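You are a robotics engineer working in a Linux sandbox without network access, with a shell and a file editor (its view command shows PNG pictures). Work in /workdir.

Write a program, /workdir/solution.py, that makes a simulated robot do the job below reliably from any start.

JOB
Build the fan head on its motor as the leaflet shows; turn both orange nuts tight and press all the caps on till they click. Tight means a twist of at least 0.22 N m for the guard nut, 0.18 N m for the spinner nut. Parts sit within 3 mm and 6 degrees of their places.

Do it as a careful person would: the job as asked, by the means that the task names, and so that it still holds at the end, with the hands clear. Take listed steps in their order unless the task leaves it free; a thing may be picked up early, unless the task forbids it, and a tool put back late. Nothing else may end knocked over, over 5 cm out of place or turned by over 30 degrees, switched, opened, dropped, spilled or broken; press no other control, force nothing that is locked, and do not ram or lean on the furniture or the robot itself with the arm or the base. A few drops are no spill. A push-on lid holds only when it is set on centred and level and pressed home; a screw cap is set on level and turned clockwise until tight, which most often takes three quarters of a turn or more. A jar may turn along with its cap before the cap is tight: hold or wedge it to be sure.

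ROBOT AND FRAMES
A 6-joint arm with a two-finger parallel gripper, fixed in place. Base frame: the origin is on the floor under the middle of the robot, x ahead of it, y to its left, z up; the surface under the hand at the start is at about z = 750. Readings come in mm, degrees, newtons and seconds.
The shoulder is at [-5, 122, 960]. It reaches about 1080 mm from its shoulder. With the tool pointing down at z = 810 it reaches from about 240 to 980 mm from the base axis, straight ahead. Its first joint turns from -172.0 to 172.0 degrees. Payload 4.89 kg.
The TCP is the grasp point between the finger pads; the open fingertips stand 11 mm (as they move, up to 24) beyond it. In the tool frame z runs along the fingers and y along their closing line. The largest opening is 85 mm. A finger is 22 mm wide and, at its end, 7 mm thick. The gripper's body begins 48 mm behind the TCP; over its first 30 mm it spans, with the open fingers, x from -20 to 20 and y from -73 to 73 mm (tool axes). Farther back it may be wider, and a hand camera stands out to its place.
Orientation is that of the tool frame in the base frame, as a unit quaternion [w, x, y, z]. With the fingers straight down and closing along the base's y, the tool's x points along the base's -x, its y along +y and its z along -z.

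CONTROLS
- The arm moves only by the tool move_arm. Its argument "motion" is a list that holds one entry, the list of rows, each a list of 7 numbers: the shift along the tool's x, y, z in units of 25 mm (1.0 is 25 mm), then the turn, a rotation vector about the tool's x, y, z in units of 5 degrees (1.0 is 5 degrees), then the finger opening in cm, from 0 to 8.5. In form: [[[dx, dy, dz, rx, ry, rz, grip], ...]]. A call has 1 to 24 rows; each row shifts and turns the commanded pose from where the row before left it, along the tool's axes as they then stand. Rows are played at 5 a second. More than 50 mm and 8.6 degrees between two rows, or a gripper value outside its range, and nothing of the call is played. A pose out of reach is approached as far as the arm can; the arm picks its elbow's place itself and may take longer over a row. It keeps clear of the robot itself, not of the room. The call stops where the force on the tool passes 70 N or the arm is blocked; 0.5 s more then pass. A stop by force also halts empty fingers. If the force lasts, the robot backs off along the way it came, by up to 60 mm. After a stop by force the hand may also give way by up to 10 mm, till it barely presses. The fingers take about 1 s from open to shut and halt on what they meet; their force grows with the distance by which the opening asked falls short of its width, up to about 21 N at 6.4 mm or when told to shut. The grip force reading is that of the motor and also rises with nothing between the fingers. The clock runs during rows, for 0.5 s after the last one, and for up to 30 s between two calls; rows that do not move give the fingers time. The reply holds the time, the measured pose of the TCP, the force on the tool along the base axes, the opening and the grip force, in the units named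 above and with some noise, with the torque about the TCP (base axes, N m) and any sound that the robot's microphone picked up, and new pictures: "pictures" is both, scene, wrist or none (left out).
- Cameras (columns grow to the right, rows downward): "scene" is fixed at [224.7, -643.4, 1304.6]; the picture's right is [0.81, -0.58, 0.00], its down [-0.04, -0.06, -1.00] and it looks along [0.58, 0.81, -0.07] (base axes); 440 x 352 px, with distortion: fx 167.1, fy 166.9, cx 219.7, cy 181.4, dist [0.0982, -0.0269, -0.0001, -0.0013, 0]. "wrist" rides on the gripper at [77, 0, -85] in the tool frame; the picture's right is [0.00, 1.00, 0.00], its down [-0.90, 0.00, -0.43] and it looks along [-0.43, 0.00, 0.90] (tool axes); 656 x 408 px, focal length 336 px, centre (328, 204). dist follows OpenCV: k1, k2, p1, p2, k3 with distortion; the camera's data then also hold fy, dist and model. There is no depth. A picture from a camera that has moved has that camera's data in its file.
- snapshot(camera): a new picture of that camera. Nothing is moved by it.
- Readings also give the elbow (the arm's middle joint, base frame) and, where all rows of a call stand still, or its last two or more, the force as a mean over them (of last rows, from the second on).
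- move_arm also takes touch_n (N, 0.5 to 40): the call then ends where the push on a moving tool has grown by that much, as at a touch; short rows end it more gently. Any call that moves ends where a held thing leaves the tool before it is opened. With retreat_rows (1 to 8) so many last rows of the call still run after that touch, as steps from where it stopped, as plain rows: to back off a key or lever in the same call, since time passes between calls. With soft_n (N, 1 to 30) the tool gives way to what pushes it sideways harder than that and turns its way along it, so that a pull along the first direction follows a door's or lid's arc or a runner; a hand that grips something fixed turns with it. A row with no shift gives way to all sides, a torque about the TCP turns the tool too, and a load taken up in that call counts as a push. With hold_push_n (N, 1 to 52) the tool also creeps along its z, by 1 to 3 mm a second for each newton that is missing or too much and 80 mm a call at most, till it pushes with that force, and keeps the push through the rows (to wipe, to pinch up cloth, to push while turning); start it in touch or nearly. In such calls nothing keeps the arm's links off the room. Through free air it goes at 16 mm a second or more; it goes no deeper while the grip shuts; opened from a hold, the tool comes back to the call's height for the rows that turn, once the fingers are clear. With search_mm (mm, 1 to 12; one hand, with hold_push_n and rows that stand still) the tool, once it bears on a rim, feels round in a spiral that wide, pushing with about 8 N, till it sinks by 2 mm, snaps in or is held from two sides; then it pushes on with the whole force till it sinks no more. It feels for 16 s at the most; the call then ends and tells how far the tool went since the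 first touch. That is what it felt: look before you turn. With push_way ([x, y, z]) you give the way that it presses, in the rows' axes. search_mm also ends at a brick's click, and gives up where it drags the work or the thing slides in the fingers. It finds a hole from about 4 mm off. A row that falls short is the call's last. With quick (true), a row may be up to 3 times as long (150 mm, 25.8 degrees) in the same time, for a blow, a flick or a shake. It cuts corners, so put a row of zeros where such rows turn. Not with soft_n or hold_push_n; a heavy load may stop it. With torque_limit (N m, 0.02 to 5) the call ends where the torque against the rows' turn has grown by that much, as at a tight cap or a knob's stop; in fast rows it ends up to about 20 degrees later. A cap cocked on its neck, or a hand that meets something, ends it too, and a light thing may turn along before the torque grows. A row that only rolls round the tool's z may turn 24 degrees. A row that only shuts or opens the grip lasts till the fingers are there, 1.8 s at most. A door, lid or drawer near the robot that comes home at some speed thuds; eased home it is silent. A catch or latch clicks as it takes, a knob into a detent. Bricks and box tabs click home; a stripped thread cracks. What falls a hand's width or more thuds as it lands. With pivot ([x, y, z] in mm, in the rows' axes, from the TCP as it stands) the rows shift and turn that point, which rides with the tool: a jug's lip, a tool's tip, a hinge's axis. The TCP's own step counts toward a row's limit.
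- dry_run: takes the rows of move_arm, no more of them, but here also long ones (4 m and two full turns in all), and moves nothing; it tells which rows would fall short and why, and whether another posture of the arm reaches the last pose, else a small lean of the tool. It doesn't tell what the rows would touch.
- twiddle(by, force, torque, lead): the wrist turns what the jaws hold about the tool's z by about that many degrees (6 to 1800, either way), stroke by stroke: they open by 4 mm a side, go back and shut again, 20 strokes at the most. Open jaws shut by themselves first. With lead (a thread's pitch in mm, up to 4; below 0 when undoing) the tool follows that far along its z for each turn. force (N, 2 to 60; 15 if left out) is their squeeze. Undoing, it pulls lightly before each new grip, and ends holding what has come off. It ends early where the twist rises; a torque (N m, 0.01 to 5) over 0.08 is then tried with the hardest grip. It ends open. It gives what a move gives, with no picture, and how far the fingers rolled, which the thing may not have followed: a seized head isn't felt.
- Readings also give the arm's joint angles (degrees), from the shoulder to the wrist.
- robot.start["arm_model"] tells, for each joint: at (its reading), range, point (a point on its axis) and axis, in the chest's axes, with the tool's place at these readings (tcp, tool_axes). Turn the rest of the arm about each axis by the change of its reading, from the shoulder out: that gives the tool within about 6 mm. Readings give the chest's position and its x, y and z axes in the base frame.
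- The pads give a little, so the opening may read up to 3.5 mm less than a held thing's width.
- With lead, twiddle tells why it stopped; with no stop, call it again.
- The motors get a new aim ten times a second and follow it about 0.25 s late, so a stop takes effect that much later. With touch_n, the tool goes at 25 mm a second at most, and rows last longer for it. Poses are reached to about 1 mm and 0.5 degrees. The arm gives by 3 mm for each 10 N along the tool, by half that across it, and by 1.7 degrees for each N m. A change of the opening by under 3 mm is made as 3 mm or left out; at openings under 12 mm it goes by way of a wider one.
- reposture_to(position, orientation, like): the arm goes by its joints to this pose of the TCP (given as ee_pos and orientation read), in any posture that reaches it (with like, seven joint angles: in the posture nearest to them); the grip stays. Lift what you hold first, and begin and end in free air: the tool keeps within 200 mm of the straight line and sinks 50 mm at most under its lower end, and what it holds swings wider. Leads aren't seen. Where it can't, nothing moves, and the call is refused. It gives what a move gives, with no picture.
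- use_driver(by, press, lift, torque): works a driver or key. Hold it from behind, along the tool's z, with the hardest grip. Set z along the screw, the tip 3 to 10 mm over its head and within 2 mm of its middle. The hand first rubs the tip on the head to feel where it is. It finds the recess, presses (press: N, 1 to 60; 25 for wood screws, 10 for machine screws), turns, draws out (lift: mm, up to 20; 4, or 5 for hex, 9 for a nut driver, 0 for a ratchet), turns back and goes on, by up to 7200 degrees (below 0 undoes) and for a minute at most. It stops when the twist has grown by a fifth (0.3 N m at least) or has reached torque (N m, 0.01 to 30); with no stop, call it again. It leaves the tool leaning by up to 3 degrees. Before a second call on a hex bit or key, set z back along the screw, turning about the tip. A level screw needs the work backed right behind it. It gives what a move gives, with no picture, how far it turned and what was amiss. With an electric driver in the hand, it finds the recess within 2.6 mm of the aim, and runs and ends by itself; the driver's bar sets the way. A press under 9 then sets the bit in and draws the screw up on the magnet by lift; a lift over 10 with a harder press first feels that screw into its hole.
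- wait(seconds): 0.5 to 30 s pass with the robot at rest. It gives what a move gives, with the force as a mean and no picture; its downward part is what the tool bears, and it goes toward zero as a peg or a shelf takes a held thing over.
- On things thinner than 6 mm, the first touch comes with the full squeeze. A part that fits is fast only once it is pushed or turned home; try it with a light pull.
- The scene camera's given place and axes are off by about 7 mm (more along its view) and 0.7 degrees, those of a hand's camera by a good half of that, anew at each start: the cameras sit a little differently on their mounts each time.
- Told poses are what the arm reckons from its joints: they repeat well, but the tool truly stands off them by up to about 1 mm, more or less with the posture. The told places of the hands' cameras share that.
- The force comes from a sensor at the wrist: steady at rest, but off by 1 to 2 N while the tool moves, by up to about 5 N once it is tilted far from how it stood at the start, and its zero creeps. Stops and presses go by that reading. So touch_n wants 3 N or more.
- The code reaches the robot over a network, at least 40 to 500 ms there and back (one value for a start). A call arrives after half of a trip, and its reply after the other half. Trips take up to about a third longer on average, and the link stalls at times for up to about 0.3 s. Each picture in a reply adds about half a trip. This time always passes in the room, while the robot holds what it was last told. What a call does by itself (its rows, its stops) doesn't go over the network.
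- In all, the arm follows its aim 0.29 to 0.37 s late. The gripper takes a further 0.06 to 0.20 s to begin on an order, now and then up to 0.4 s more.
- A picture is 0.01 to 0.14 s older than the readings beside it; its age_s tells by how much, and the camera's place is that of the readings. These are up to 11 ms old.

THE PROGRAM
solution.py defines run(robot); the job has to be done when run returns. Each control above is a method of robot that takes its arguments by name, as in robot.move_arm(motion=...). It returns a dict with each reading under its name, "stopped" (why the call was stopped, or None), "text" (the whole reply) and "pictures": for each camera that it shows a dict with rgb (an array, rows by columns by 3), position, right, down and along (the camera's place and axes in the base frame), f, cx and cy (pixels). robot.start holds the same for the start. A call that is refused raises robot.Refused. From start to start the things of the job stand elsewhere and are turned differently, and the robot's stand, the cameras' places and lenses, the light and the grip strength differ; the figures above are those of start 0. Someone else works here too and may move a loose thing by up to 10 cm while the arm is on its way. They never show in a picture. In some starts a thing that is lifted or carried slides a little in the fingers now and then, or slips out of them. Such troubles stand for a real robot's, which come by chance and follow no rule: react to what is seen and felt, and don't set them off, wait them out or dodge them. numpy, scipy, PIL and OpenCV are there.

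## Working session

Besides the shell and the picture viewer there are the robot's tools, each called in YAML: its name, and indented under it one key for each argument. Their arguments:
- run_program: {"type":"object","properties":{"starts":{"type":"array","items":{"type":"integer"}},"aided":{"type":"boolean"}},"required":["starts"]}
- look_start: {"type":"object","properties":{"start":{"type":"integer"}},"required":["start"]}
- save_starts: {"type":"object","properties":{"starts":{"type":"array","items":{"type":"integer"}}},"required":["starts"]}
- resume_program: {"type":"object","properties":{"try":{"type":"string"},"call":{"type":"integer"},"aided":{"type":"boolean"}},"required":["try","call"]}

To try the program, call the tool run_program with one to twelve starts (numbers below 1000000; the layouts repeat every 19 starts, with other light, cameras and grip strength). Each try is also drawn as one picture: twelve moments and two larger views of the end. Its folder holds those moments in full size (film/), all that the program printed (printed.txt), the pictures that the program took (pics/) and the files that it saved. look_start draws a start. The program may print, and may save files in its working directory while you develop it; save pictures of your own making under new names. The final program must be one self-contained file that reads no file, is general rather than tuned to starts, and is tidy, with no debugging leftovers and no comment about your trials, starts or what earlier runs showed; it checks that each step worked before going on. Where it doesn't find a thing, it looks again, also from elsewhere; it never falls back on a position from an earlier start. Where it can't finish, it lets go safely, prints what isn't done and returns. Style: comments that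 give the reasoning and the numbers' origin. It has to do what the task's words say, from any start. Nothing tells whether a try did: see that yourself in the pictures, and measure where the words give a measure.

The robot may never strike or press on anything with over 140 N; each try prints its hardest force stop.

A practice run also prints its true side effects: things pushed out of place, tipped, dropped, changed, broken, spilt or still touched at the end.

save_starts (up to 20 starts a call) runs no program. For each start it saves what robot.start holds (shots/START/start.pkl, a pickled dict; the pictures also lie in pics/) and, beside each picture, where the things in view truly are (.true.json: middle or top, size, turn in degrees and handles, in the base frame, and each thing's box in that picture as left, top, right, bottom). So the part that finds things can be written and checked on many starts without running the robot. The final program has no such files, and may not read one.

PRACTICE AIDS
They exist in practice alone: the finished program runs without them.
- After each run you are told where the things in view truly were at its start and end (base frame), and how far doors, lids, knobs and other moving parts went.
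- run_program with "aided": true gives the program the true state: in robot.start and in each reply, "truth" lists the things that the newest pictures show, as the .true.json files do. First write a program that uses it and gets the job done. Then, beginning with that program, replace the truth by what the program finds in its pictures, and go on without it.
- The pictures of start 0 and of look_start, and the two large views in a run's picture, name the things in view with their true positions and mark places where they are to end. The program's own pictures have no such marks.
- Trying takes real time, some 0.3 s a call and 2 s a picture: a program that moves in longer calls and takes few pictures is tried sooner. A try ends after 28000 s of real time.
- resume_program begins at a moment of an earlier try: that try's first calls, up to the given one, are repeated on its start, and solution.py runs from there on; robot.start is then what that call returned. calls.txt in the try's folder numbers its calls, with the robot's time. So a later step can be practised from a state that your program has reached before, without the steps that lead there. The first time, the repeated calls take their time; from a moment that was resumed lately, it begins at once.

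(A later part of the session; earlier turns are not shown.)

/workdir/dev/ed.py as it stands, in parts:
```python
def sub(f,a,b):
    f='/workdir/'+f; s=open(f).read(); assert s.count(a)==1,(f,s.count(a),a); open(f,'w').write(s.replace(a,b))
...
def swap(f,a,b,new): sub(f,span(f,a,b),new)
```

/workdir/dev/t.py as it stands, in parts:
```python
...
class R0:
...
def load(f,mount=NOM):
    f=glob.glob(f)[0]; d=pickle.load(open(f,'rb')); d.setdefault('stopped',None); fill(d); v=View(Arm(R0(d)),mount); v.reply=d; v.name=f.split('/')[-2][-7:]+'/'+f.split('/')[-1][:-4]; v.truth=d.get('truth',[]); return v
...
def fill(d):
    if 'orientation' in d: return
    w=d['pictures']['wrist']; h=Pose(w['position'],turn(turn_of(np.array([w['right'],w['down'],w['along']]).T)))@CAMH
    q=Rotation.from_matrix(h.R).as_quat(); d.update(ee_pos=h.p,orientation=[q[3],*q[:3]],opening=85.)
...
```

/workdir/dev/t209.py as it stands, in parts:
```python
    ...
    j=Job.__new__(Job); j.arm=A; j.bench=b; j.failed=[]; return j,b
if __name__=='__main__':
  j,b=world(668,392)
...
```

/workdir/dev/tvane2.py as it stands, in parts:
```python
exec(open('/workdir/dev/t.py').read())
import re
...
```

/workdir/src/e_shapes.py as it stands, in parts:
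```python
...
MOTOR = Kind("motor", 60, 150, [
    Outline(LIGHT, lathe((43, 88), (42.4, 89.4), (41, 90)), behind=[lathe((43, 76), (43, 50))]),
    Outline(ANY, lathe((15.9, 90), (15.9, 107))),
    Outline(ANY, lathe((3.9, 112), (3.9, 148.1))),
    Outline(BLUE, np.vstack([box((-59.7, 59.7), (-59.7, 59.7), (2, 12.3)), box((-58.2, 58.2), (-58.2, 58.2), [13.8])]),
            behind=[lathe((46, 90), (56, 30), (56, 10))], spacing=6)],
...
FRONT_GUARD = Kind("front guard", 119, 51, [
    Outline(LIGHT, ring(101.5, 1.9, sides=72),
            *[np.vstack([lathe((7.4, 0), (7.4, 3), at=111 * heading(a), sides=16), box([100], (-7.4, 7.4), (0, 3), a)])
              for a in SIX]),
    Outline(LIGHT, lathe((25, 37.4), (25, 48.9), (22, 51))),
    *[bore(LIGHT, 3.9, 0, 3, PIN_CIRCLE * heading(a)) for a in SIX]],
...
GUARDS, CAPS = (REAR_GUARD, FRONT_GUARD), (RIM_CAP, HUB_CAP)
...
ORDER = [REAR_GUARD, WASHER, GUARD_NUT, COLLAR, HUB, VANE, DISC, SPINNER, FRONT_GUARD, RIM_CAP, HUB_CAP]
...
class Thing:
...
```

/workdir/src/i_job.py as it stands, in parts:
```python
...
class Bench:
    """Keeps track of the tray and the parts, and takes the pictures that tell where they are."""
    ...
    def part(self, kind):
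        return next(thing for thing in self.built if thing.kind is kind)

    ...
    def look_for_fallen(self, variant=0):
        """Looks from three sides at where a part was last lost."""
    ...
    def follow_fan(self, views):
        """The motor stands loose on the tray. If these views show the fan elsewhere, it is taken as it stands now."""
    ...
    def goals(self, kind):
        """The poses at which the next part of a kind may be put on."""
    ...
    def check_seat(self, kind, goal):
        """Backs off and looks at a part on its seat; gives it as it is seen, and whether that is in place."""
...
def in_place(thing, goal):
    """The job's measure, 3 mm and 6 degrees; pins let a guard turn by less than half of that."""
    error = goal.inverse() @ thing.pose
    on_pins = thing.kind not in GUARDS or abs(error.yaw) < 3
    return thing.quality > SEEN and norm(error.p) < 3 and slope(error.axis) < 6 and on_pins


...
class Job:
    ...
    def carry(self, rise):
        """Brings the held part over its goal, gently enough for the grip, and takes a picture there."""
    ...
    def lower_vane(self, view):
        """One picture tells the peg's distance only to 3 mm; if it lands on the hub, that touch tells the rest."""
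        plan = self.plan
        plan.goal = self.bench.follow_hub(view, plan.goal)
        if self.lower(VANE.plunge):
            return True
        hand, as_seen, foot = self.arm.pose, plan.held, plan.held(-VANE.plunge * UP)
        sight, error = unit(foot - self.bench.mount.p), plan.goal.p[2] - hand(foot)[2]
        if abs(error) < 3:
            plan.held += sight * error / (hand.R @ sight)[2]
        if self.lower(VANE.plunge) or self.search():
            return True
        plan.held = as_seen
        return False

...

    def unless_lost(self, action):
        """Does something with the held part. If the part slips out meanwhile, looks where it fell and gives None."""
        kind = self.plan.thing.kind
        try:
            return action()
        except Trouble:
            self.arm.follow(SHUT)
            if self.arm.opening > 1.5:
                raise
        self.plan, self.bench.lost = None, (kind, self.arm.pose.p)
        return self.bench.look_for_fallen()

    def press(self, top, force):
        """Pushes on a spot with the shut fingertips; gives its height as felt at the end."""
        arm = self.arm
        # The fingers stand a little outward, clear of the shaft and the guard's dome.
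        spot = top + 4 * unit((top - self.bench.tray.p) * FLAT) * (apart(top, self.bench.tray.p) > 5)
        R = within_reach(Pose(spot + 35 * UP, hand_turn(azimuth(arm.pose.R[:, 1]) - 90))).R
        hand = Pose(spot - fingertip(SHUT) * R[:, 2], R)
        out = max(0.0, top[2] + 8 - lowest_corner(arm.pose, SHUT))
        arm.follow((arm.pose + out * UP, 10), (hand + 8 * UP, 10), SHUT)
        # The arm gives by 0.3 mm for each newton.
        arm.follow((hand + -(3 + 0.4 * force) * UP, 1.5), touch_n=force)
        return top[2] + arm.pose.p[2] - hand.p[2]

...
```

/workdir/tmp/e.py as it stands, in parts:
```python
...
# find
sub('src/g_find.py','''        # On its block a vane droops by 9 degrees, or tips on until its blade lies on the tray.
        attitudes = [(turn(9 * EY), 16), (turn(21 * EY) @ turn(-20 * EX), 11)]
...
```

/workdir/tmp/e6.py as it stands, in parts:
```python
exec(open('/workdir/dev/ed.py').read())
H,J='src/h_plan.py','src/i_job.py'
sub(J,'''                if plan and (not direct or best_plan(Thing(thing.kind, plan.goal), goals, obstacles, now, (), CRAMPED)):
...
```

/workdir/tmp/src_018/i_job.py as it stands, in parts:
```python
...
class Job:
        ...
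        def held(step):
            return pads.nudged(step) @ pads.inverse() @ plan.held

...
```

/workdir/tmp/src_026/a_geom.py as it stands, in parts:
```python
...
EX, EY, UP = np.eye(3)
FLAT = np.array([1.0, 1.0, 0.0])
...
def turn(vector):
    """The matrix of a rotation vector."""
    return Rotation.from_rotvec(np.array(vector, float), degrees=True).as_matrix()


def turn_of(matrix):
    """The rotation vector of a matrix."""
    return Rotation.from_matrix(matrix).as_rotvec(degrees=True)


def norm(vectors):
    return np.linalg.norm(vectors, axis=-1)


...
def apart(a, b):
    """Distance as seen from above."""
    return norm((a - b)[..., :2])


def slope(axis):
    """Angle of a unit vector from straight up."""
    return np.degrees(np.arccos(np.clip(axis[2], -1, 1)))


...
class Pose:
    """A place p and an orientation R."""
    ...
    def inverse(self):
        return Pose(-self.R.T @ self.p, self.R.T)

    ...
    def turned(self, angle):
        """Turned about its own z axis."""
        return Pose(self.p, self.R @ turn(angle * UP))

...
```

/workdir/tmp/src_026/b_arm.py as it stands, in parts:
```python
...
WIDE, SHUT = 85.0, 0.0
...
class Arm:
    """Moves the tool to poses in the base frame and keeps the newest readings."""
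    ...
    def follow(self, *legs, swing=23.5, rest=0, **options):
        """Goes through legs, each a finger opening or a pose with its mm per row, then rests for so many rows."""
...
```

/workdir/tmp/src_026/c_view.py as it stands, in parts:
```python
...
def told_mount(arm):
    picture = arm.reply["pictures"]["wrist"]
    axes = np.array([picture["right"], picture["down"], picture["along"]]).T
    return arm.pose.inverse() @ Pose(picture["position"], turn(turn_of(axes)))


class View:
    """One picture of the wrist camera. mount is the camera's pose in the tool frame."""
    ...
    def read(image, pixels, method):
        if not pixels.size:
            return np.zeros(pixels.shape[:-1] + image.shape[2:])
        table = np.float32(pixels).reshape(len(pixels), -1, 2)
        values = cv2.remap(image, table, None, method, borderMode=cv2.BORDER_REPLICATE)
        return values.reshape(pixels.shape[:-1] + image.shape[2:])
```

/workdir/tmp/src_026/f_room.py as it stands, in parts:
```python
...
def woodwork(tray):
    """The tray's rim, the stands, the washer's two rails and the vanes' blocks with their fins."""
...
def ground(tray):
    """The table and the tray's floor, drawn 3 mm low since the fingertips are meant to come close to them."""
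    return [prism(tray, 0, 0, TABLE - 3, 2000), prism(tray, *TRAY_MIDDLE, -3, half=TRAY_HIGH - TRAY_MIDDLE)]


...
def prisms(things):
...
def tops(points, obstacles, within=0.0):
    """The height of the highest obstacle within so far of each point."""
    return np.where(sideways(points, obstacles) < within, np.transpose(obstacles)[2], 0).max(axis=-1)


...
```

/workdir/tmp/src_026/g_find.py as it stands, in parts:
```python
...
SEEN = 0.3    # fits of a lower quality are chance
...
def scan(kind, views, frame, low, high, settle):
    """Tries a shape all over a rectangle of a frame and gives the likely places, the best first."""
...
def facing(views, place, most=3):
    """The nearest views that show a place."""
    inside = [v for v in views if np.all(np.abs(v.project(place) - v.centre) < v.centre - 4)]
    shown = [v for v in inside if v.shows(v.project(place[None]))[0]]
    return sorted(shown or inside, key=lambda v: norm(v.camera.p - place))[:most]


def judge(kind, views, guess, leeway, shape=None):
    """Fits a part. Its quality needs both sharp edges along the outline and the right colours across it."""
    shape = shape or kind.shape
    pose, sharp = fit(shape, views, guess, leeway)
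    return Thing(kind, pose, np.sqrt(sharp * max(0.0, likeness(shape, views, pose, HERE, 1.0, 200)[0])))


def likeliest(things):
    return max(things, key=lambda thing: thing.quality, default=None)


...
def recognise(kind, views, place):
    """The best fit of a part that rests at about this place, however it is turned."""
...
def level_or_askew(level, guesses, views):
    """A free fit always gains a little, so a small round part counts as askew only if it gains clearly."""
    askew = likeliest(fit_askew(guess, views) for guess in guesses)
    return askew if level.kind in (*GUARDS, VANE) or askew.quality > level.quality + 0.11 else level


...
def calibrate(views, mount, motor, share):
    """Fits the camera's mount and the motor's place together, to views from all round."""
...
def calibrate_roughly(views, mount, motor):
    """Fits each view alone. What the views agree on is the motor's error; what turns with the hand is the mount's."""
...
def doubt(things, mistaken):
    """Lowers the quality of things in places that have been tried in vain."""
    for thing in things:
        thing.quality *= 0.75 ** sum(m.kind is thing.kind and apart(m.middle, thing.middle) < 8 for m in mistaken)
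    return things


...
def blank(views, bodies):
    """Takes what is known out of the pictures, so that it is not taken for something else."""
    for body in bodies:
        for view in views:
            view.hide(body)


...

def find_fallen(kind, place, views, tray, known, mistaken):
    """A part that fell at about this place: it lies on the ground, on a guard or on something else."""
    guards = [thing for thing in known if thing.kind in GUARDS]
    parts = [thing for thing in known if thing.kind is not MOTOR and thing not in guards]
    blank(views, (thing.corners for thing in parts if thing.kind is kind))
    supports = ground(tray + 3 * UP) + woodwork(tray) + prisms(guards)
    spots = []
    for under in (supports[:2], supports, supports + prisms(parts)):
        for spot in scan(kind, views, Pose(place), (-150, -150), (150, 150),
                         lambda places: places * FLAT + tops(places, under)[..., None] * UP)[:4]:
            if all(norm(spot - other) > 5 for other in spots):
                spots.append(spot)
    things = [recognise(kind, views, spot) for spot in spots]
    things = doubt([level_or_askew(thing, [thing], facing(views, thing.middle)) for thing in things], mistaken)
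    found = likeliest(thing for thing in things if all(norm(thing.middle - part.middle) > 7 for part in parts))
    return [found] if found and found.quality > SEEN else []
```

```bash
cd /workdir && cp -r src tmp/src_028 && cat > tmp/e7.py <<'E'
exec(open('/workdir/dev/ed.py').read())
G,J='src/g_find.py','src/i_job.py'
swap(G,'def find_fallen','','''def find_fallen(kind, place, views, tray, known, mistaken):
    """A part that fell at about this place: it lies on the ground, on a guard or on something else."""
    guards = [thing for thing in known if thing.kind in GUARDS]
    parts = [thing for thing in known if thing.kind is not MOTOR and thing not in guards and kind not in GUARDS]
    blank(views, (thing.corners for thing in parts if thing.kind is kind))
    supports = ground(tray + 3 * UP) + woodwork(tray) + prisms(guards)
    rim = kind.radius * (kind in GUARDS)   # a guard rests on what is under its rim, a small part on its middle
    spots = []
    for under, within in ((supports[:2], 0), (supports, rim), (supports + prisms(known), 0)):
        for spot in scan(kind, views, Pose(place), (-150, -150), (150, 150),
                         lambda places: places * FLAT + tops(places, under, within)[..., None] * UP)[:4]:
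            if all(norm(spot - other) > 5 for other in spots):
                spots.append(spot)
    things = [recognise(kind, views, spot) for spot in spots]
    things = doubt([level_or_askew(thing, [thing], facing(views, thing.middle)) for thing in things], mistaken)
    found = likeliest(thing for thing in things if all(norm(thing.middle - part.middle) > 7 for part in parts))
    return [found] if found and found.quality > SEEN else []
''')
swap(J,'    def unless_lost','    def press','''    def unless_lost(self, action):
        """Does something with the held part. If the part slips out meanwhile, looks where it fell and gives None.

        One that has fallen right into its place counts as put on, and its pose is given.
        """
        plan, bench, kind = self.plan, self.bench, self.plan.thing.kind
        try:
            return action()
        except Trouble:
            self.arm.follow(SHUT)
            if self.arm.opening > 1.5:
                raise
        place = self.arm.pose(plan.held.p)
        self.plan, bench.lost = None, (kind, place)
        if action == self.put_on and apart(place, plan.goal.p) < 10:
            seen, placed = bench.check_seat(kind, plan.goal)
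            if placed:
                return seen.pose
        return bench.look_for_fallen()

''')
E
python tmp/e7.py; cat > dev/offl.py <<'E'
exec(open('/workdir/dev/t.py').read())
class Bare:
    """views of a run that has no log, from its pictures and a saved start"""
    def __init__(s,name,xy):
        st=pickle.load(open(f'/workdir/shots/{name.split("start")[1]}/start.pkl','rb')); st.setdefault('stopped',None); st.setdefault('text','')
        s.told=told_mount(Arm(R0(st))); s.name=name; s.mount=s.told
        s.P=sorted(glob.glob(f'/workdir/runs/{name}/pics/*_wrist.png'))
        s.tray=Pose((*xy,758),turn(-45*UP)); V=[s.view(i) for i in range(2,6)]
        m,t,q=calibrate_roughly(V,s.mount,s.tray)
        for sh in (.7,.5): m,t,q=calibrate(V,m,t,sh)
        s.mount,s.tray=m,t; print('calibrated',t.p,q)
    def view(s,i,opening=85.):
        w=json.load(open(s.P[i][:-3]+'json')); w['rgb']=cv2.imread(s.P[i])[:,:,::-1]
        h=Pose(w['position'],turn(turn_of(np.array([w['right'],w['down'],w['along']]).T)))@s.told.inverse(); q=Rotation.from_matrix(h.R).as_quat()
        d=dict(ee_pos=h.p,orientation=[q[3],*q[:3]],opening=opening,stopped=None,text='',pictures={'wrist':w})
        v=View(Arm(R0(d)),s.mount); v.reply=d; v.name=str(i); return v
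    def bench(s,upto):
        b=Bench.__new__(Bench); b.tray=s.tray; b.loose=[]; b.mistaken=[]; b.built=[Thing(MOTOR,s.tray)]; b.mount=s.mount
        for k in ORDER[:ORDER.index(upto)]:
            for i in range(k.count): b.built.append(Thing(k,b.goals(k)[0]+(-7*UP if k.twist else 0)))
        return b
if __name__=='__main__':
    r=Bare('028_start213',(633,428)); b=r.bench(FRONT_GUARD)
    for idx in ((67,68,69),(77,78,79)):
        V=[r.view(i,0.) for i in idx]; b.follow_fan(V); print(b.built[0].pose.p)
        for t in find_fallen(FRONT_GUARD,r.tray.p+200*UP,V,r.tray,b.built,[]): print(t.pose.p,t.pose.yaw,slope(t.pose.axis),t.quality)
        g=b.goals(FRONT_GUARD)[0]; t=likeliest(judge(FRONT_GUARD,V[:2],g.turned(y),(1.5,1.5,2,3,3,5)) for y in range(-24,31,6)); print('seat',t.quality,in_place(t,g))
E
time python dev/offl.py
```

```text
calibrated [632.34 427.79 758.  ] 0.5790816078523934
[632.34 427.79 758.  ]
[632.68 428.11 888.17] 15.573886895304014 0.05111925986980119 0.5527525515980918
seat 0.5833231793419473 True
[632.34 427.79 758.  ]
seat 0.3486201385916494 True
real	0m14.449s
user	0m24.486s
sys	0m0.264s
```

```bash
cd /workdir && cat > tmp/e8.py <<'E'
exec(open('/workdir/dev/ed.py').read())
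G,J='src/g_find.py','src/i_job.py'
sub(J,'if action == self.put_on and apart','if not plan.aside and apart')
sub(J,'''        plan = self.plan
        self.carry(25)
''','''        plan = self.plan
        plan.aside = True
        self.carry(25)
''')
E
python tmp/e8.py; awk 'length>120' src/*.py; python dev/mk.py final; cp solution.py tmp/final_029.py
```

```text
1691 lines
```

run_program:
  starts: [300,301,302,303,304,305,306,307,308,309,310,311]

```text
start 300: the program ran to its end; ended at 1154 s after 374 calls; force stops 0; side effects: none; picture: runs/030_start300/film.png
truly, at the start (base frame, mm): rear guard middle [373.0, 610.0, 784.0], turned -15.0 degrees; vane hub middle [757.0, 332.0, 766.0], turned -45.0 degrees; fan vane middle [383.0, 376.0, 775.0], turned 45.0 degrees; fan vane middle [433.0, 327.0, 775.0], turned 45.0 degrees; fan vane middle [482.0, 277.0, 775.0], turned 45.0 degrees; fan vane middle [532.0, 228.0, 775.0], turned 45.0 degrees; fan vane middle [581.0, 178.0, 775.0], turned 45.0 degrees; clamp disc middle [700.0, 276.0, 769.0], turned -45.0 degrees; front guard middle [815.0, 168.0, 786.0], turned -15.0 degrees; guard nut middle [477.0, 491.0, 765.0], turned -45.0 degrees; spinner nut middle [648.0, 224.0, 769.0], turned -45.0 degrees; rim cap middle [631.0, 129.0, 765.0], turned -45.0 degrees; rim cap middle [683.0, 33.0, 765.0], turned -180.0 degrees; rim cap middle [694.0, 65.0, 765.0], turned -45.0 degrees; hub cap middle [739.0, 18.0, 769.0], turned -45.0 degrees; fan head tray middle [566.0, 361.0, 764.0], turned -45.0 degrees
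truly, at the end (base frame, mm): rear guard middle [597.0, 393.0, 874.0], turned -45.0 degrees; guard washer middle [597.0, 393.0, 852.0], turned -60.0 degrees; vane hub middle [598.0, 393.0, 884.0], turned -49.0 degrees; fan vane middle [632.0, 356.0, 887.0], turned -46.0 degrees; fan vane middle [645.0, 411.0, 887.0], turned 19.0 degrees; fan vane middle [596.0, 443.0, 887.0], turned 91.0 degrees; fan vane middle [573.0, 349.0, 887.0], turned -119.0 degrees; fan vane middle [550.0, 406.0, 887.0], turned 163.0 degrees; clamp disc middle [598.0, 393.0, 894.0], turned -37.0 degrees; front guard middle [597.0, 393.0, 916.0], turned 15.0 degrees; guard nut middle [598.0, 393.0, 861.0], turned -58.0 degrees; rim cap middle [704.0, 422.0, 898.0], turned -31.0 degrees; rim cap middle [676.0, 315.0, 898.0], turned 164.0 degrees; rim cap middle [518.0, 471.0, 898.0], turned -106.0 degrees; rim cap middle [625.0, 500.0, 898.0], turned 3.0 degrees; rim cap middle [569.0, 286.0, 898.0], turned 151.0 degrees
The fan head is built, both nuts are tight, and 7 of 7 caps were heard to click.

start 301: the program ran to its end; ended at 1213 s after 374 calls; force stops 0; side effects: none; picture: runs/030_start301/film.png
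truly, at the start (base frame, mm): rear guard middle [545.0, 666.0, 785.0], turned 44.0 degrees; guard washer middle [679.0, 552.0, 768.0], turned -45.0 degrees; drive collar middle [569.0, 442.0, 769.0], turned -45.0 degrees; vane hub middle [898.0, 332.0, 766.0], turned -45.0 degrees; fan vane middle [525.0, 376.0, 775.0], turned 45.0 degrees; fan vane middle [574.0, 327.0, 775.0], turned 45.0 degrees; fan vane middle [624.0, 277.0, 775.0], turned 45.0 degrees; fan vane middle [673.0, 228.0, 775.0], turned 45.0 degrees; fan vane middle [722.0, 179.0, 773.0], turned 44.0 degrees; clamp disc middle [841.0, 276.0, 769.0], turned -45.0 degrees; front guard middle [956.0, 168.0, 786.0], turned -15.0 degrees; guard nut middle [619.0, 491.0, 765.0], turned -45.0 degrees; spinner nut middle [750.0, 255.0, 769.0], turned -88.0 degrees; rim cap middle [750.0, 59.0, 757.0], turned 86.0 degrees; rim cap middle [605.0, 203.0, 757.0], turned 43.0 degrees; rim cap middle [836.0, 65.0, 765.0], turned -45.0 degrees
truly, at the end (base frame, mm): rear guard middle [738.0, 393.0, 874.0], turned 15.0 degrees; guard washer middle [738.0, 393.0, 852.0], turned -60.0 degrees; vane hub middle [739.0, 394.0, 884.0], turned -50.0 degrees; fan vane middle [713.0, 350.0, 887.0], turned -119.0 degrees; fan vane middle [769.0, 354.0, 887.0], turned -54.0 degrees; fan vane middle [785.0, 414.0, 887.0], turned 24.0 degrees; fan vane middle [734.0, 444.0, 887.0], turned 96.0 degrees; fan vane middle [691.0, 408.0, 887.0], turned 162.0 degrees; clamp disc middle [739.0, 392.0, 894.0], turned -36.0 degrees; front guard middle [738.0, 393.0, 916.0], turned 15.0 degrees; guard nut middle [739.0, 393.0, 861.0], turned -57.0 degrees; rim cap middle [767.0, 501.0, 898.0], turned -73.0 degrees; rim cap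 middle [817.0, 315.0, 898.0], turned 133.0 degrees; rim cap middle [660.0, 472.0, 898.0], turned -131.0 degrees; rim cap middle [846.0, 422.0, 898.0], turned -29.0 degrees; rim cap middle [709.0, 286.0, 898.0], turned -118.0 degrees
The fan head is built, both nuts are tight, and 7 of 7 caps were heard to click.

start 302: the program ran to its end; ended at 1201 s after 375 calls; force stops 0; side effects: none; picture: runs/030_start302/film.png
truly, at the start (base frame, mm): rear guard middle [479.0, 716.0, 784.0], turned -15.0 degrees; guard washer middle [643.0, 658.0, 768.0], turned -45.0 degrees; drive collar middle [534.0, 548.0, 769.0], turned -45.0 degrees; vane hub middle [863.0, 438.0, 766.0], turned -45.0 degrees; fan vane middle [490.0, 482.0, 775.0], turned 45.0 degrees; fan vane middle [539.0, 433.0, 775.0], turned 45.0 degrees; fan vane middle [589.0, 383.0, 775.0], turned 45.0 degrees; fan vane middle [638.0, 334.0, 775.0], turned 45.0 degrees; fan vane middle [687.0, 284.0, 775.0], turned 45.0 degrees; clamp disc middle [806.0, 382.0, 769.0], turned -45.0 degrees; front guard middle [921.0, 274.0, 786.0], turned -15.0 degrees; guard nut middle [583.0, 597.0, 765.0], turned -45.0 degrees; spinner nut middle [712.0, 371.0, 769.0], turned -137.0 degrees; rim cap middle [736.0, 190.0, 765.0], turned -166.0 degrees; rim cap middle [711.0, 169.0, 757.0], turned -20.0 degrees; rim cap middle [404.0, 480.0, 757.0], turned -78.0 degrees
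truly, at the end (base frame, mm): rear guard middle [704.0, 499.0, 874.0], turned -45.0 degrees; vane hub middle [704.0, 499.0, 884.0], turned -46.0 degrees; fan vane middle [750.0, 519.0, 887.0], turned 22.0 degrees; fan vane middle [699.0, 549.0, 887.0], turned 94.0 degrees; fan vane middle [679.0, 455.0, 887.0], turned -122.0 degrees; fan vane middle [740.0, 464.0, 887.0], turned -43.0 degrees; fan vane middle [655.0, 510.0, 887.0], turned 167.0 degrees; clamp disc middle [704.0, 499.0, 894.0], turned -42.0 degrees; front guard middle [704.0, 499.0, 916.0], turned 15.0 degrees; guard nut middle [704.0, 498.0, 861.0], turned -60.0 degrees; rim cap middle [625.0, 578.0, 898.0], turned -90.0 degrees; rim cap middle [782.0, 420.0, 899.0], turned -91.0 degrees; rim cap middle [675.0, 392.0, 898.0], turned -44.0 degrees; rim cap middle [811.0, 528.0, 898.0], turned -30.0 degrees; rim cap middle [733.0, 607.0, 898.0], turned -153.0 degrees; hub cap middle [704.0, 499.0, 944.0], turned -15.0 degrees
The fan head is built, both nuts are tight, and 7 of 7 caps were heard to click.

start 303: the program ran to its end; ended at 1346 s after 439 calls; force stops 0; side effects: none; picture: runs/030_start303/film.png
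truly, at the start (base frame, mm): rear guard middle [585.0, 680.0, 784.0], turned -15.0 degrees; guard washer middle [750.0, 622.0, 768.0], turned -45.0 degrees; drive collar middle [640.0, 513.0, 769.0], turned -45.0 degrees; vane hub middle [969.0, 403.0, 766.0], turned -45.0 degrees; fan vane middle [596.0, 447.0, 775.0], turned 45.0 degrees; fan vane middle [645.0, 398.0, 775.0], turned 45.0 degrees; fan vane middle [695.0, 348.0, 775.0], turned 45.0 degrees; fan vane middle [744.0, 299.0, 775.0], turned 45.0 degrees; fan vane middle [794.0, 249.0, 775.0], turned 45.0 degrees; clamp disc middle [912.0, 346.0, 769.0], turned -45.0 degrees; front guard middle [1027.0, 239.0, 786.0], turned -15.0 degrees; guard nut middle [689.0, 562.0, 765.0], turned -45.0 degrees; spinner nut middle [861.0, 295.0, 769.0], turned -45.0 degrees; rim cap middle [823.0, 135.0, 757.0], turned 116.0 degrees; rim cap middle [504.0, 448.0, 757.0], turned -54.0 degrees; rim cap middle [426.0, 526.0, 757.0], turned -144.0 degrees
truly, at the end (base frame, mm): rear guard middle [810.0, 463.0, 874.0], turned -45.0 degrees; guard washer middle [810.0, 463.0, 852.0], turned -16.0 degrees; vane hub middle [810.0, 463.0, 884.0], turned -45.0 degrees; fan vane middle [785.0, 419.0, 887.0], turned -120.0 degrees; fan vane middle [843.0, 426.0, 887.0], turned -49.0 degrees; fan vane middle [760.0, 473.0, 887.0], turned 168.0 degrees; fan vane middle [802.0, 513.0, 887.0], turned 100.0 degrees; fan vane middle [856.0, 484.0, 887.0], turned 23.0 degrees; clamp disc middle [810.0, 463.0, 894.0], turned -36.0 degrees; front guard middle [808.0, 462.0, 916.0], turned 15.0 degrees; guard nut middle [810.0, 463.0, 861.0], turned -59.0 degrees; rim cap middle [780.0, 356.0, 898.0], turned -25.0 degrees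; rim cap middle [888.0, 384.0, 898.0], turned 58.0 degrees; rim cap middle [731.0, 541.0, 898.0], turned 180.0 degrees; rim cap middle [917.0, 491.0, 899.0], turned -44.0 degrees; rim cap middle [839.0, 570.0, 898.0], turned -39.0 degrees
The fan head is built, both nuts are tight, and 7 of 7 caps were heard to click.

start 304: the program ran to its end; ended at 998 s after 358 calls; force stops 0; side effects: none; picture: runs/030_start304/film.png
truly, at the start (base frame, mm): rear guard middle [444.0, 610.0, 784.0], turned -15.0 degrees; guard washer middle [608.0, 552.0, 768.0], turned -45.0 degrees; drive collar middle [499.0, 442.0, 769.0], turned -45.0 degrees; vane hub middle [827.0, 332.0, 766.0], turned -45.0 degrees; fan vane middle [454.0, 376.0, 775.0], turned 45.0 degrees; fan vane middle [504.0, 327.0, 775.0], turned 45.0 degrees; fan vane middle [553.0, 277.0, 775.0], turned 45.0 degrees; fan vane middle [603.0, 228.0, 775.0], turned 45.0 degrees; fan vane middle [652.0, 178.0, 775.0], turned 45.0 degrees; clamp disc middle [771.0, 276.0, 769.0], turned -45.0 degrees; front guard middle [885.0, 168.0, 786.0], turned -15.0 degrees; guard nut middle [548.0, 491.0, 765.0], turned -45.0 degrees; spinner nut middle [719.0, 224.0, 769.0], turned -45.0 degrees; rim cap middle [363.0, 431.0, 765.0], turned -96.0 degrees; rim cap middle [261.0, 479.0, 757.0], turned -28.0 degrees; rim cap middle [324.0, 413.0, 757.0], turned 141.0 degrees
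truly, at the end (base frame, mm): rear guard middle [669.0, 393.0, 874.0], turned -45.0 degrees; guard washer middle [668.0, 392.0, 852.0], turned -60.0 degrees; vane hub middle [668.0, 393.0, 884.0], turned -47.0 degrees; fan vane middle [713.0, 416.0, 887.0], turned 28.0 degrees; fan vane middle [704.0, 357.0, 887.0], turned -44.0 degrees; fan vane middle [660.0, 443.0, 887.0], turned 100.0 degrees; fan vane middle [646.0, 348.0, 887.0], turned -116.0 degrees; fan vane middle [619.0, 404.0, 887.0], turned 165.0 degrees; clamp disc middle [668.0, 393.0, 894.0], turned -37.0 degrees; front guard middle [669.0, 393.0, 916.0], turned 15.0 degrees; guard nut middle [668.0, 393.0, 861.0], turned -60.0 degrees; spinner nut middle [668.0, 393.0, 908.0], turned -57.0 degrees; rim cap middle [747.0, 314.0, 898.0], turned 112.0 degrees; rim cap middle [698.0, 500.0, 898.0], turned -80.0 degrees; rim cap middle [590.0, 472.0, 898.0], turned 13.0 degrees; rim cap middle [776.0, 421.0, 898.0], turned -30.0 degrees
The fan head is built, both nuts are tight, and 7 of 7 caps were heard to click.

start 305: the program ran to its end; ended at 1044 s after 340 calls; force stops 0; side effects: none; picture: runs/030_start305/film.png
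truly, at the start (base frame, mm): rear guard middle [373.0, 680.0, 784.0], turned -15.0 degrees; guard washer middle [537.0, 622.0, 768.0], turned -45.0 degrees; drive collar middle [428.0, 513.0, 769.0], turned -45.0 degrees; vane hub middle [757.0, 403.0, 766.0], turned -45.0 degrees; fan vane middle [383.0, 447.0, 775.0], turned 45.0 degrees; fan vane middle [433.0, 398.0, 775.0], turned 45.0 degrees; fan vane middle [482.0, 348.0, 775.0], turned 45.0 degrees; fan vane middle [532.0, 299.0, 775.0], turned 45.0 degrees; fan vane middle [581.0, 249.0, 775.0], turned 45.0 degrees; clamp disc middle [700.0, 346.0, 769.0], turned -45.0 degrees; front guard middle [815.0, 239.0, 786.0], turned -15.0 degrees; guard nut middle [477.0, 562.0, 765.0], turned -45.0 degrees; rim cap middle [429.0, 308.0, 757.0], turned -13.0 degrees; rim cap middle [319.0, 419.0, 757.0], turned -110.0 degrees; rim cap middle [262.0, 513.0, 765.0], turned 31.0 degrees; rim cap middle [211.0, 583.0, 765.0], turned 70.0 degrees
truly, at the end (base frame, mm): rear guard middle [599.0, 463.0, 874.0], turned -45.0 degrees; vane hub middle [598.0, 463.0, 884.0], turned -48.0 degrees; fan vane middle [549.0, 476.0, 887.0], turned 164.0 degrees; fan vane middle [571.0, 421.0, 887.0], turned -123.0 degrees; fan vane middle [593.0, 514.0, 887.0], turned 96.0 degrees; fan vane middle [645.0, 482.0, 887.0], turned 21.0 degrees; fan vane middle [633.0, 428.0, 887.0], turned -45.0 degrees; clamp disc middle [598.0, 462.0, 894.0], turned -35.0 degrees; front guard middle [599.0, 463.0, 916.0], turned 15.0 degrees; guard nut middle [598.0, 463.0, 861.0], turned -57.0 degrees; rim cap middle [570.0, 356.0, 898.0], turned 16.0 degrees; rim cap middle [520.0, 542.0, 898.0], turned 160.0 degrees; rim cap middle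 [628.0, 570.0, 898.0], turned 8.0 degrees; rim cap middle [491.0, 434.0, 898.0], turned -178.0 degrees; rim cap middle [706.0, 491.0, 898.0], turned -46.0 degrees; rim cap middle [677.0, 384.0, 898.0], turned 13.0 degrees
The fan head is built, both nuts are tight, and 7 of 7 caps were heard to click.

start 306: the program ran to its end; ended at 1271 s after 389 calls; force stops 0; side effects: none; picture: runs/030_start306/film.png
truly, at the start (base frame, mm): rear guard middle [409.0, 786.0, 784.0], turned -15.0 degrees; guard washer middle [573.0, 728.0, 768.0], turned -45.0 degrees; drive collar middle [463.0, 619.0, 769.0], turned -45.0 degrees; vane hub middle [792.0, 509.0, 766.0], turned -45.0 degrees; fan vane middle [419.0, 553.0, 775.0], turned 45.0 degrees; fan vane middle [468.0, 504.0, 775.0], turned 45.0 degrees; fan vane middle [518.0, 454.0, 775.0], turned 45.0 degrees; fan vane middle [567.0, 405.0, 775.0], turned 45.0 degrees; fan vane middle [617.0, 355.0, 775.0], turned 45.0 degrees; clamp disc middle [735.0, 453.0, 769.0], turned -45.0 degrees; front guard middle [850.0, 345.0, 786.0], turned -15.0 degrees; guard nut middle [545.0, 636.0, 765.0], turned 156.0 degrees; spinner nut middle [665.0, 437.0, 769.0], turned -177.0 degrees; rim cap middle [666.0, 305.0, 765.0], turned -45.0 degrees; rim cap middle [369.0, 602.0, 765.0], turned -45.0 degrees; rim cap middle [672.0, 267.0, 765.0], turned -14.0 degrees
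truly, at the end (base frame, mm): rear guard middle [632.0, 569.0, 874.0], turned -46.0 degrees; vane hub middle [633.0, 570.0, 884.0], turned -49.0 degrees; fan vane middle [608.0, 526.0, 887.0], turned -120.0 degrees; fan vane middle [585.0, 583.0, 887.0], turned 164.0 degrees; fan vane middle [627.0, 619.0, 887.0], turned 98.0 degrees; fan vane middle [680.0, 587.0, 887.0], turned 20.0 degrees; fan vane middle [665.0, 530.0, 887.0], turned -52.0 degrees; clamp disc middle [633.0, 568.0, 894.0], turned -51.0 degrees; front guard middle [632.0, 569.0, 916.0], turned 14.0 degrees; guard nut middle [633.0, 569.0, 861.0], turned 172.0 degrees; rim cap middle [740.0, 596.0, 898.0], turned -23.0 degrees; rim cap middle [555.0, 649.0, 898.0], turned -103.0 degrees; rim cap middle [662.0, 676.0, 898.0], turned 0.0 degrees; rim cap middle [710.0, 489.0, 898.0], turned -16.0 degrees; rim cap middle [525.0, 542.0, 898.0], turned 170.0 degrees; hub cap middle [632.0, 569.0, 944.0], turned -16.0 degrees
The fan head is built, both nuts are tight, and 7 of 7 caps were heard to click.

start 307: the program ran to its end; ended at 1088 s after 358 calls; force stops 0; side effects: none; picture: runs/030_start307/film.png
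truly, at the start (base frame, mm): rear guard middle [409.0, 716.0, 784.0], turned -15.0 degrees; guard washer middle [573.0, 658.0, 768.0], turned -45.0 degrees; drive collar middle [463.0, 548.0, 769.0], turned -45.0 degrees; vane hub middle [792.0, 438.0, 766.0], turned -45.0 degrees; fan vane middle [419.0, 482.0, 775.0], turned 45.0 degrees; fan vane middle [468.0, 433.0, 775.0], turned 45.0 degrees; fan vane middle [518.0, 383.0, 775.0], turned 45.0 degrees; fan vane middle [567.0, 334.0, 775.0], turned 45.0 degrees; fan vane middle [617.0, 284.0, 775.0], turned 45.0 degrees; clamp disc middle [735.0, 382.0, 769.0], turned -45.0 degrees; front guard middle [850.0, 274.0, 786.0], turned -15.0 degrees; guard nut middle [513.0, 598.0, 765.0], turned -45.0 degrees; spinner nut middle [684.0, 330.0, 769.0], turned -45.0 degrees; rim cap middle [239.0, 555.0, 757.0], turned 139.0 degrees; rim cap middle [310.0, 536.0, 765.0], turned -69.0 degrees; rim cap middle [229.0, 586.0, 757.0], turned 69.0 degrees
truly, at the end (base frame, mm): rear guard middle [634.0, 498.0, 874.0], turned -45.0 degrees; guard washer middle [633.0, 499.0, 852.0], turned -61.0 degrees; vane hub middle [633.0, 499.0, 884.0], turned -50.0 degrees; fan vane middle [680.0, 519.0, 887.0], turned 24.0 degrees; fan vane middle [632.0, 549.0, 887.0], turned 90.0 degrees; fan vane middle [667.0, 461.0, 887.0], turned -47.0 degrees; fan vane middle [584.0, 509.0, 887.0], turned 169.0 degrees; fan vane middle [605.0, 457.0, 887.0], turned -126.0 degrees; clamp disc middle [633.0, 499.0, 894.0], turned -36.0 degrees; front guard middle [633.0, 499.0, 916.0], turned 15.0 degrees; guard nut middle [633.0, 498.0, 861.0], turned -59.0 degrees; rim cap middle [711.0, 419.0, 898.0], turned 120.0 degrees; rim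 cap middle [526.0, 471.0, 898.0], turned -87.0 degrees; rim cap middle [663.0, 605.0, 898.0], turned 166.0 degrees; rim cap middle [556.0, 578.0, 898.0], turned 22.0 degrees; rim cap middle [741.0, 526.0, 898.0], turned -30.0 degrees
The fan head is built, both nuts are tight, and 7 of 7 caps were heard to click.

start 308: the program ran to its end; ended at 1045 s after 362 calls; force stops 0; side effects: none; picture: runs/030_start308/film.png
truly, at the start (base frame, mm): rear guard middle [388.0, 658.0, 784.0], turned 122.0 degrees; vane hub middle [792.0, 368.0, 766.0], turned -45.0 degrees; fan vane middle [419.0, 412.0, 775.0], turned 45.0 degrees; fan vane middle [468.0, 362.0, 775.0], turned 45.0 degrees; fan vane middle [518.0, 313.0, 775.0], turned 45.0 degrees; fan vane middle [567.0, 263.0, 775.0], turned 45.0 degrees; fan vane middle [617.0, 214.0, 775.0], turned 45.0 degrees; clamp disc middle [735.0, 311.0, 769.0], turned -45.0 degrees; front guard middle [850.0, 204.0, 786.0], turned -15.0 degrees; guard nut middle [513.0, 527.0, 765.0], turned -45.0 degrees; spinner nut middle [703.0, 365.0, 769.0], turned 36.0 degrees; rim cap middle [553.0, 185.0, 757.0], turned 170.0 degrees; rim cap middle [634.0, 143.0, 765.0], turned -125.0 degrees; rim cap middle [439.0, 297.0, 757.0], turned -142.0 degrees; rim cap middle [730.0, 100.0, 765.0], turned -45.0 degrees; hub cap middle [774.0, 53.0, 769.0], turned -45.0 degrees
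truly, at the end (base frame, mm): rear guard middle [633.0, 428.0, 874.0], turned 75.0 degrees; vane hub middle [633.0, 428.0, 884.0], turned -45.0 degrees; fan vane middle [670.0, 394.0, 887.0], turned -42.0 degrees; fan vane middle [677.0, 452.0, 887.0], turned 30.0 degrees; fan vane middle [584.0, 438.0, 887.0], turned 168.0 degrees; fan vane middle [628.0, 478.0, 887.0], turned 95.0 degrees; fan vane middle [612.0, 382.0, 887.0], turned -114.0 degrees; clamp disc middle [632.0, 428.0, 894.0], turned -35.0 degrees; front guard middle [633.0, 428.0, 916.0], turned 15.0 degrees; guard nut middle [633.0, 428.0, 861.0], turned -61.0 degrees; rim cap middle [712.0, 350.0, 898.0], turned -99.0 degrees; rim cap middle [662.0, 536.0, 898.0], turned 132.0 degrees; rim cap middle [555.0, 507.0, 898.0], turned 132.0 degrees; rim cap middle [740.0, 457.0, 898.0], turned -30.0 degrees; rim cap middle [604.0, 321.0, 898.0], turned -39.0 degrees; hub cap middle [633.0, 428.0, 944.0], turned -15.0 degrees
The fan head is built, both nuts are tight, and 7 of 7 caps were heard to click.

start 309: the program ran to its end; ended at 1928 s after 579 calls; force stops 0; side effects: none; picture: runs/030_start309/film.png
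truly, at the start (base frame, mm): rear guard middle [515.0, 751.0, 784.0], turned -15.0 degrees; vane hub middle [898.0, 474.0, 766.0], turned -45.0 degrees; fan vane middle [525.0, 518.0, 775.0], turned 45.0 degrees; fan vane middle [574.0, 468.0, 775.0], turned 45.0 degrees; fan vane middle [624.0, 419.0, 775.0], turned 45.0 degrees; fan vane middle [673.0, 369.0, 775.0], turned 45.0 degrees; fan vane middle [723.0, 320.0, 775.0], turned 45.0 degrees; clamp disc middle [841.0, 417.0, 769.0], turned -45.0 degrees; front guard middle [956.0, 310.0, 786.0], turned -15.0 degrees; guard nut middle [619.0, 633.0, 765.0], turned -45.0 degrees; spinner nut middle [793.0, 461.0, 769.0], turned -51.0 degrees; rim cap middle [746.0, 252.0, 765.0], turned -132.0 degrees; hub cap middle [880.0, 159.0, 769.0], turned -45.0 degrees
truly, at the end (base frame, mm): rear guard middle [738.0, 534.0, 874.0], turned -45.0 degrees; guard washer middle [739.0, 534.0, 852.0], turned -15.0 degrees; vane hub middle [739.0, 534.0, 884.0], turned -35.0 degrees; fan vane middle [726.0, 485.0, 887.0], turned -104.0 degrees; fan vane middle [779.0, 504.0, 887.0], turned -38.0 degrees; fan vane middle [721.0, 581.0, 887.0], turned 112.0 degrees; fan vane middle [689.0, 535.0, 887.0], turned 178.0 degrees; fan vane middle [780.0, 563.0, 887.0], turned 34.0 degrees; clamp disc middle [739.0, 533.0, 894.0], turned -35.0 degrees; front guard middle [737.0, 534.0, 916.0], turned 14.0 degrees; guard nut middle [739.0, 534.0, 861.0], turned -60.0 degrees; rim cap middle [845.0, 562.0, 898.0], turned -27.0 degrees; rim cap middle [660.0, 613.0, 898.0], turned 81.0 degrees; rim cap middle [816.0, 455.0, 898.0], turned 77.0 degrees; rim cap middle [768.0, 641.0, 898.0], turned -163.0 degrees; rim cap middle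 [708.0, 427.0, 898.0], turned -142.0 degrees
The fan head is built, both nuts are tight, and 7 of 7 caps were heard to click.

start 310: the program ran to its end; ended at 1006 s after 356 calls; force stops 0; side effects: none; picture: runs/030_start310/film.png
truly, at the start (base frame, mm): rear guard middle [373.0, 751.0, 784.0], turned -15.0 degrees; guard washer middle [537.0, 693.0, 768.0], turned -45.0 degrees; drive collar middle [428.0, 583.0, 769.0], turned -45.0 degrees; vane hub middle [757.0, 474.0, 766.0], turned -45.0 degrees; fan vane middle [383.0, 518.0, 775.0], turned 45.0 degrees; fan vane middle [433.0, 468.0, 775.0], turned 45.0 degrees; fan vane middle [482.0, 419.0, 775.0], turned 45.0 degrees; fan vane middle [532.0, 369.0, 775.0], turned 45.0 degrees; fan vane middle [581.0, 320.0, 775.0], turned 45.0 degrees; clamp disc middle [700.0, 417.0, 769.0], turned -45.0 degrees; front guard middle [815.0, 310.0, 786.0], turned -15.0 degrees; guard nut middle [503.0, 595.0, 765.0], turned 26.0 degrees; spinner nut middle [648.0, 366.0, 769.0], turned -45.0 degrees; rim cap middle [323.0, 527.0, 765.0], turned 171.0 degrees; rim cap middle [217.0, 653.0, 765.0], turned -86.0 degrees; rim cap middle [245.0, 629.0, 765.0], turned 75.0 degrees
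truly, at the end (base frame, mm): rear guard middle [599.0, 533.0, 874.0], turned -45.0 degrees; vane hub middle [598.0, 534.0, 884.0], turned -40.0 degrees; fan vane middle [588.0, 583.0, 887.0], turned 100.0 degrees; fan vane middle [640.0, 562.0, 887.0], turned 35.0 degrees; fan vane middle [579.0, 487.0, 887.0], turned -112.0 degrees; fan vane middle [548.0, 538.0, 887.0], turned 174.0 degrees; fan vane middle [638.0, 503.0, 887.0], turned -37.0 degrees; clamp disc middle [598.0, 533.0, 894.0], turned -36.0 degrees; front guard middle [598.0, 533.0, 916.0], turned 15.0 degrees; guard nut middle [598.0, 534.0, 861.0], turned 22.0 degrees; rim cap middle [627.0, 641.0, 898.0], turned -29.0 degrees; rim cap middle [571.0, 426.0, 898.0], turned 21.0 degrees; rim cap middle [678.0, 455.0, 898.0], turned -115.0 degrees; rim cap middle [706.0, 563.0, 898.0], turned 15.0 degrees; rim cap middle [520.0, 611.0, 898.0], turned 60.0 degrees; hub cap middle [598.0, 533.0, 944.0], turned -14.0 degrees
The fan head is built, both nuts are tight, and 7 of 7 caps were heard to click.

start 311: the program ran to its end; ended at 1065 s after 362 calls; force stops 0; side effects: none; picture: runs/030_start311/film.png
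truly, at the start (base frame, mm): rear guard middle [409.0, 786.0, 784.0], turned -15.0 degrees; guard washer middle [573.0, 728.0, 768.0], turned -45.0 degrees; drive collar middle [463.0, 619.0, 769.0], turned -45.0 degrees; vane hub middle [759.0, 554.0, 766.0], turned -135.0 degrees; fan vane middle [419.0, 553.0, 775.0], turned 45.0 degrees; fan vane middle [468.0, 504.0, 775.0], turned 45.0 degrees; fan vane middle [518.0, 454.0, 775.0], turned 45.0 degrees; fan vane middle [567.0, 405.0, 775.0], turned 45.0 degrees; fan vane middle [617.0, 355.0, 775.0], turned 45.0 degrees; clamp disc middle [735.0, 453.0, 769.0], turned -45.0 degrees; front guard middle [850.0, 345.0, 786.0], turned -15.0 degrees; guard nut middle [513.0, 668.0, 765.0], turned -45.0 degrees; spinner nut middle [684.0, 401.0, 769.0], turned -45.0 degrees; rim cap middle [317.0, 602.0, 765.0], turned -69.0 degrees; rim cap middle [379.0, 499.0, 757.0], turned 51.0 degrees; rim cap middle [730.0, 242.0, 765.0], turned -45.0 degrees
truly, at the end (base frame, mm): rear guard middle [633.0, 569.0, 874.0], turned -45.0 degrees; guard washer middle [633.0, 570.0, 852.0], turned -60.0 degrees; vane hub middle [633.0, 570.0, 884.0], turned -125.0 degrees; fan vane middle [585.0, 583.0, 887.0], turned 166.0 degrees; fan vane middle [665.0, 530.0, 887.0], turned -50.0 degrees; fan vane middle [604.0, 529.0, 887.0], turned -125.0 degrees; fan vane middle [635.0, 620.0, 887.0], turned 87.0 degrees; fan vane middle [680.0, 587.0, 887.0], turned 22.0 degrees; clamp disc middle [633.0, 569.0, 894.0], turned -36.0 degrees; front guard middle [632.0, 570.0, 916.0], turned 15.0 degrees; guard nut middle [633.0, 569.0, 861.0], turned -60.0 degrees; rim cap middle [555.0, 648.0, 898.0], turned -146.0 degrees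; rim cap middle [711.0, 490.0, 898.0], turned -160.0 degrees; rim cap middle [603.0, 462.0, 898.0], turned -167.0 degrees; rim cap middle [662.0, 676.0, 898.0], turned -15.0 degrees; rim cap middle [740.0, 597.0, 898.0], turned -91.0 degrees
The fan head is built, both nuts are tight, and 7 of 7 caps were heard to click.
```

```bash
cd /workdir && cmp solution.py tmp/final_029.py && echo same && wc -l solution.py && ls runs | tail -15 && cat dev/pics.py && for s in 300 301 302 303 304 305 306 307 308 309 310 311; do echo "== $s"; cat runs/030_start$s/printed.txt; wc -l runs/030_start$s/calls.txt; done; ls runs/030_start309
```

```text
same
1691 solution.py
028_start219
028_start227
028_start228
030_start300
030_start301
030_start302
030_start303
030_start304
030_start305
030_start306
030_start307
030_start308
030_start309
030_start310
030_start311
"""pics.py RUN [first last]: list the pictures; pics.py RUN COLS SCALE i j k...: sheet by index"""
import sys,glob,json,cv2,numpy as np
run=sys.argv[1]; P=sorted(glob.glob(f'/workdir/runs/{run}/pics/*_wrist.png'),key=lambda p:int(p.split('/')[-1].split('_')[0]))
if len(sys.argv)<=4:
    a,b=(int(sys.argv[2]),int(sys.argv[3])) if len(sys.argv)==4 else (0,999)
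    for i,p in list(enumerate(P))[a:b]:
        j=json.load(open(p[:-3]+'json')); print(i,p.split('/')[-1][:4],np.round(j['position']).astype(int).tolist(),np.round(j['along'],1).tolist(),end=' | ' if i%2==0 else '\n')
else:
    cols,sc=int(sys.argv[2]),float(sys.argv[3]); ims=[]
    for a in sys.argv[4:]:
        im=cv2.imread(P[int(a)]); im=(255*(im/255.)**.75).astype(np.uint8); cv2.putText(im,a,(4,22),0,.8,(0,255,255),2); ims.append(cv2.resize(im,None,fx=sc,fy=sc,interpolation=cv2.INTER_AREA if sc<1 else cv2.INTER_CUBIC))
    while len(ims)%cols: ims.append(ims[0]*0)
    cv2.imwrite('/workdir/tmp/m.png',np.vstack([np.hstack(ims[i:i+cols]) for i in range(0,len(ims),cols)]))
== 300
The fan head is built, both nuts are tight, and 7 of 7 caps were heard to click.
374 runs/030_start300/calls.txt
== 301
The fan head is built, both nuts are tight, and 7 of 7 caps were heard to click.
374 runs/030_start301/calls.txt
== 302
The fan head is built, both nuts are tight, and 7 of 7 caps were heard to click.
375 runs/030_start302/calls.txt
== 303
The fan head is built, both nuts are tight, and 7 of 7 caps were heard to click.
439 runs/030_start303/calls.txt
== 304
The fan head is built, both nuts are tight, and 7 of 7 caps were heard to click.
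358 runs/030_start304/calls.txt
== 305
The fan head is built, both nuts are tight, and 7 of 7 caps were heard to click.
340 runs/030_start305/calls.txt
== 306
The fan head is built, both nuts are tight, and 7 of 7 caps were heard to click.
389 runs/030_start306/calls.txt
== 307
The fan head is built, both nuts are tight, and 7 of 7 caps were heard to click.
358 runs/030_start307/calls.txt
== 308
The fan head is built, both nuts are tight, and 7 of 7 caps were heard to click.
362 runs/030_start308/calls.txt
== 309
The fan head is built, both nuts are tight, and 7 of 7 caps were heard to click.
579 runs/030_start309/calls.txt
== 310
The fan head is built, both nuts are tight, and 7 of 7 caps were heard to click.
356 runs/030_start310/calls.txt
== 311
The fan head is built, both nuts are tight, and 7 of 7 caps were heard to click.
362 runs/030_start311/calls.txt
calls.txt
film
film.png
pics
printed.txt
solution.py
```

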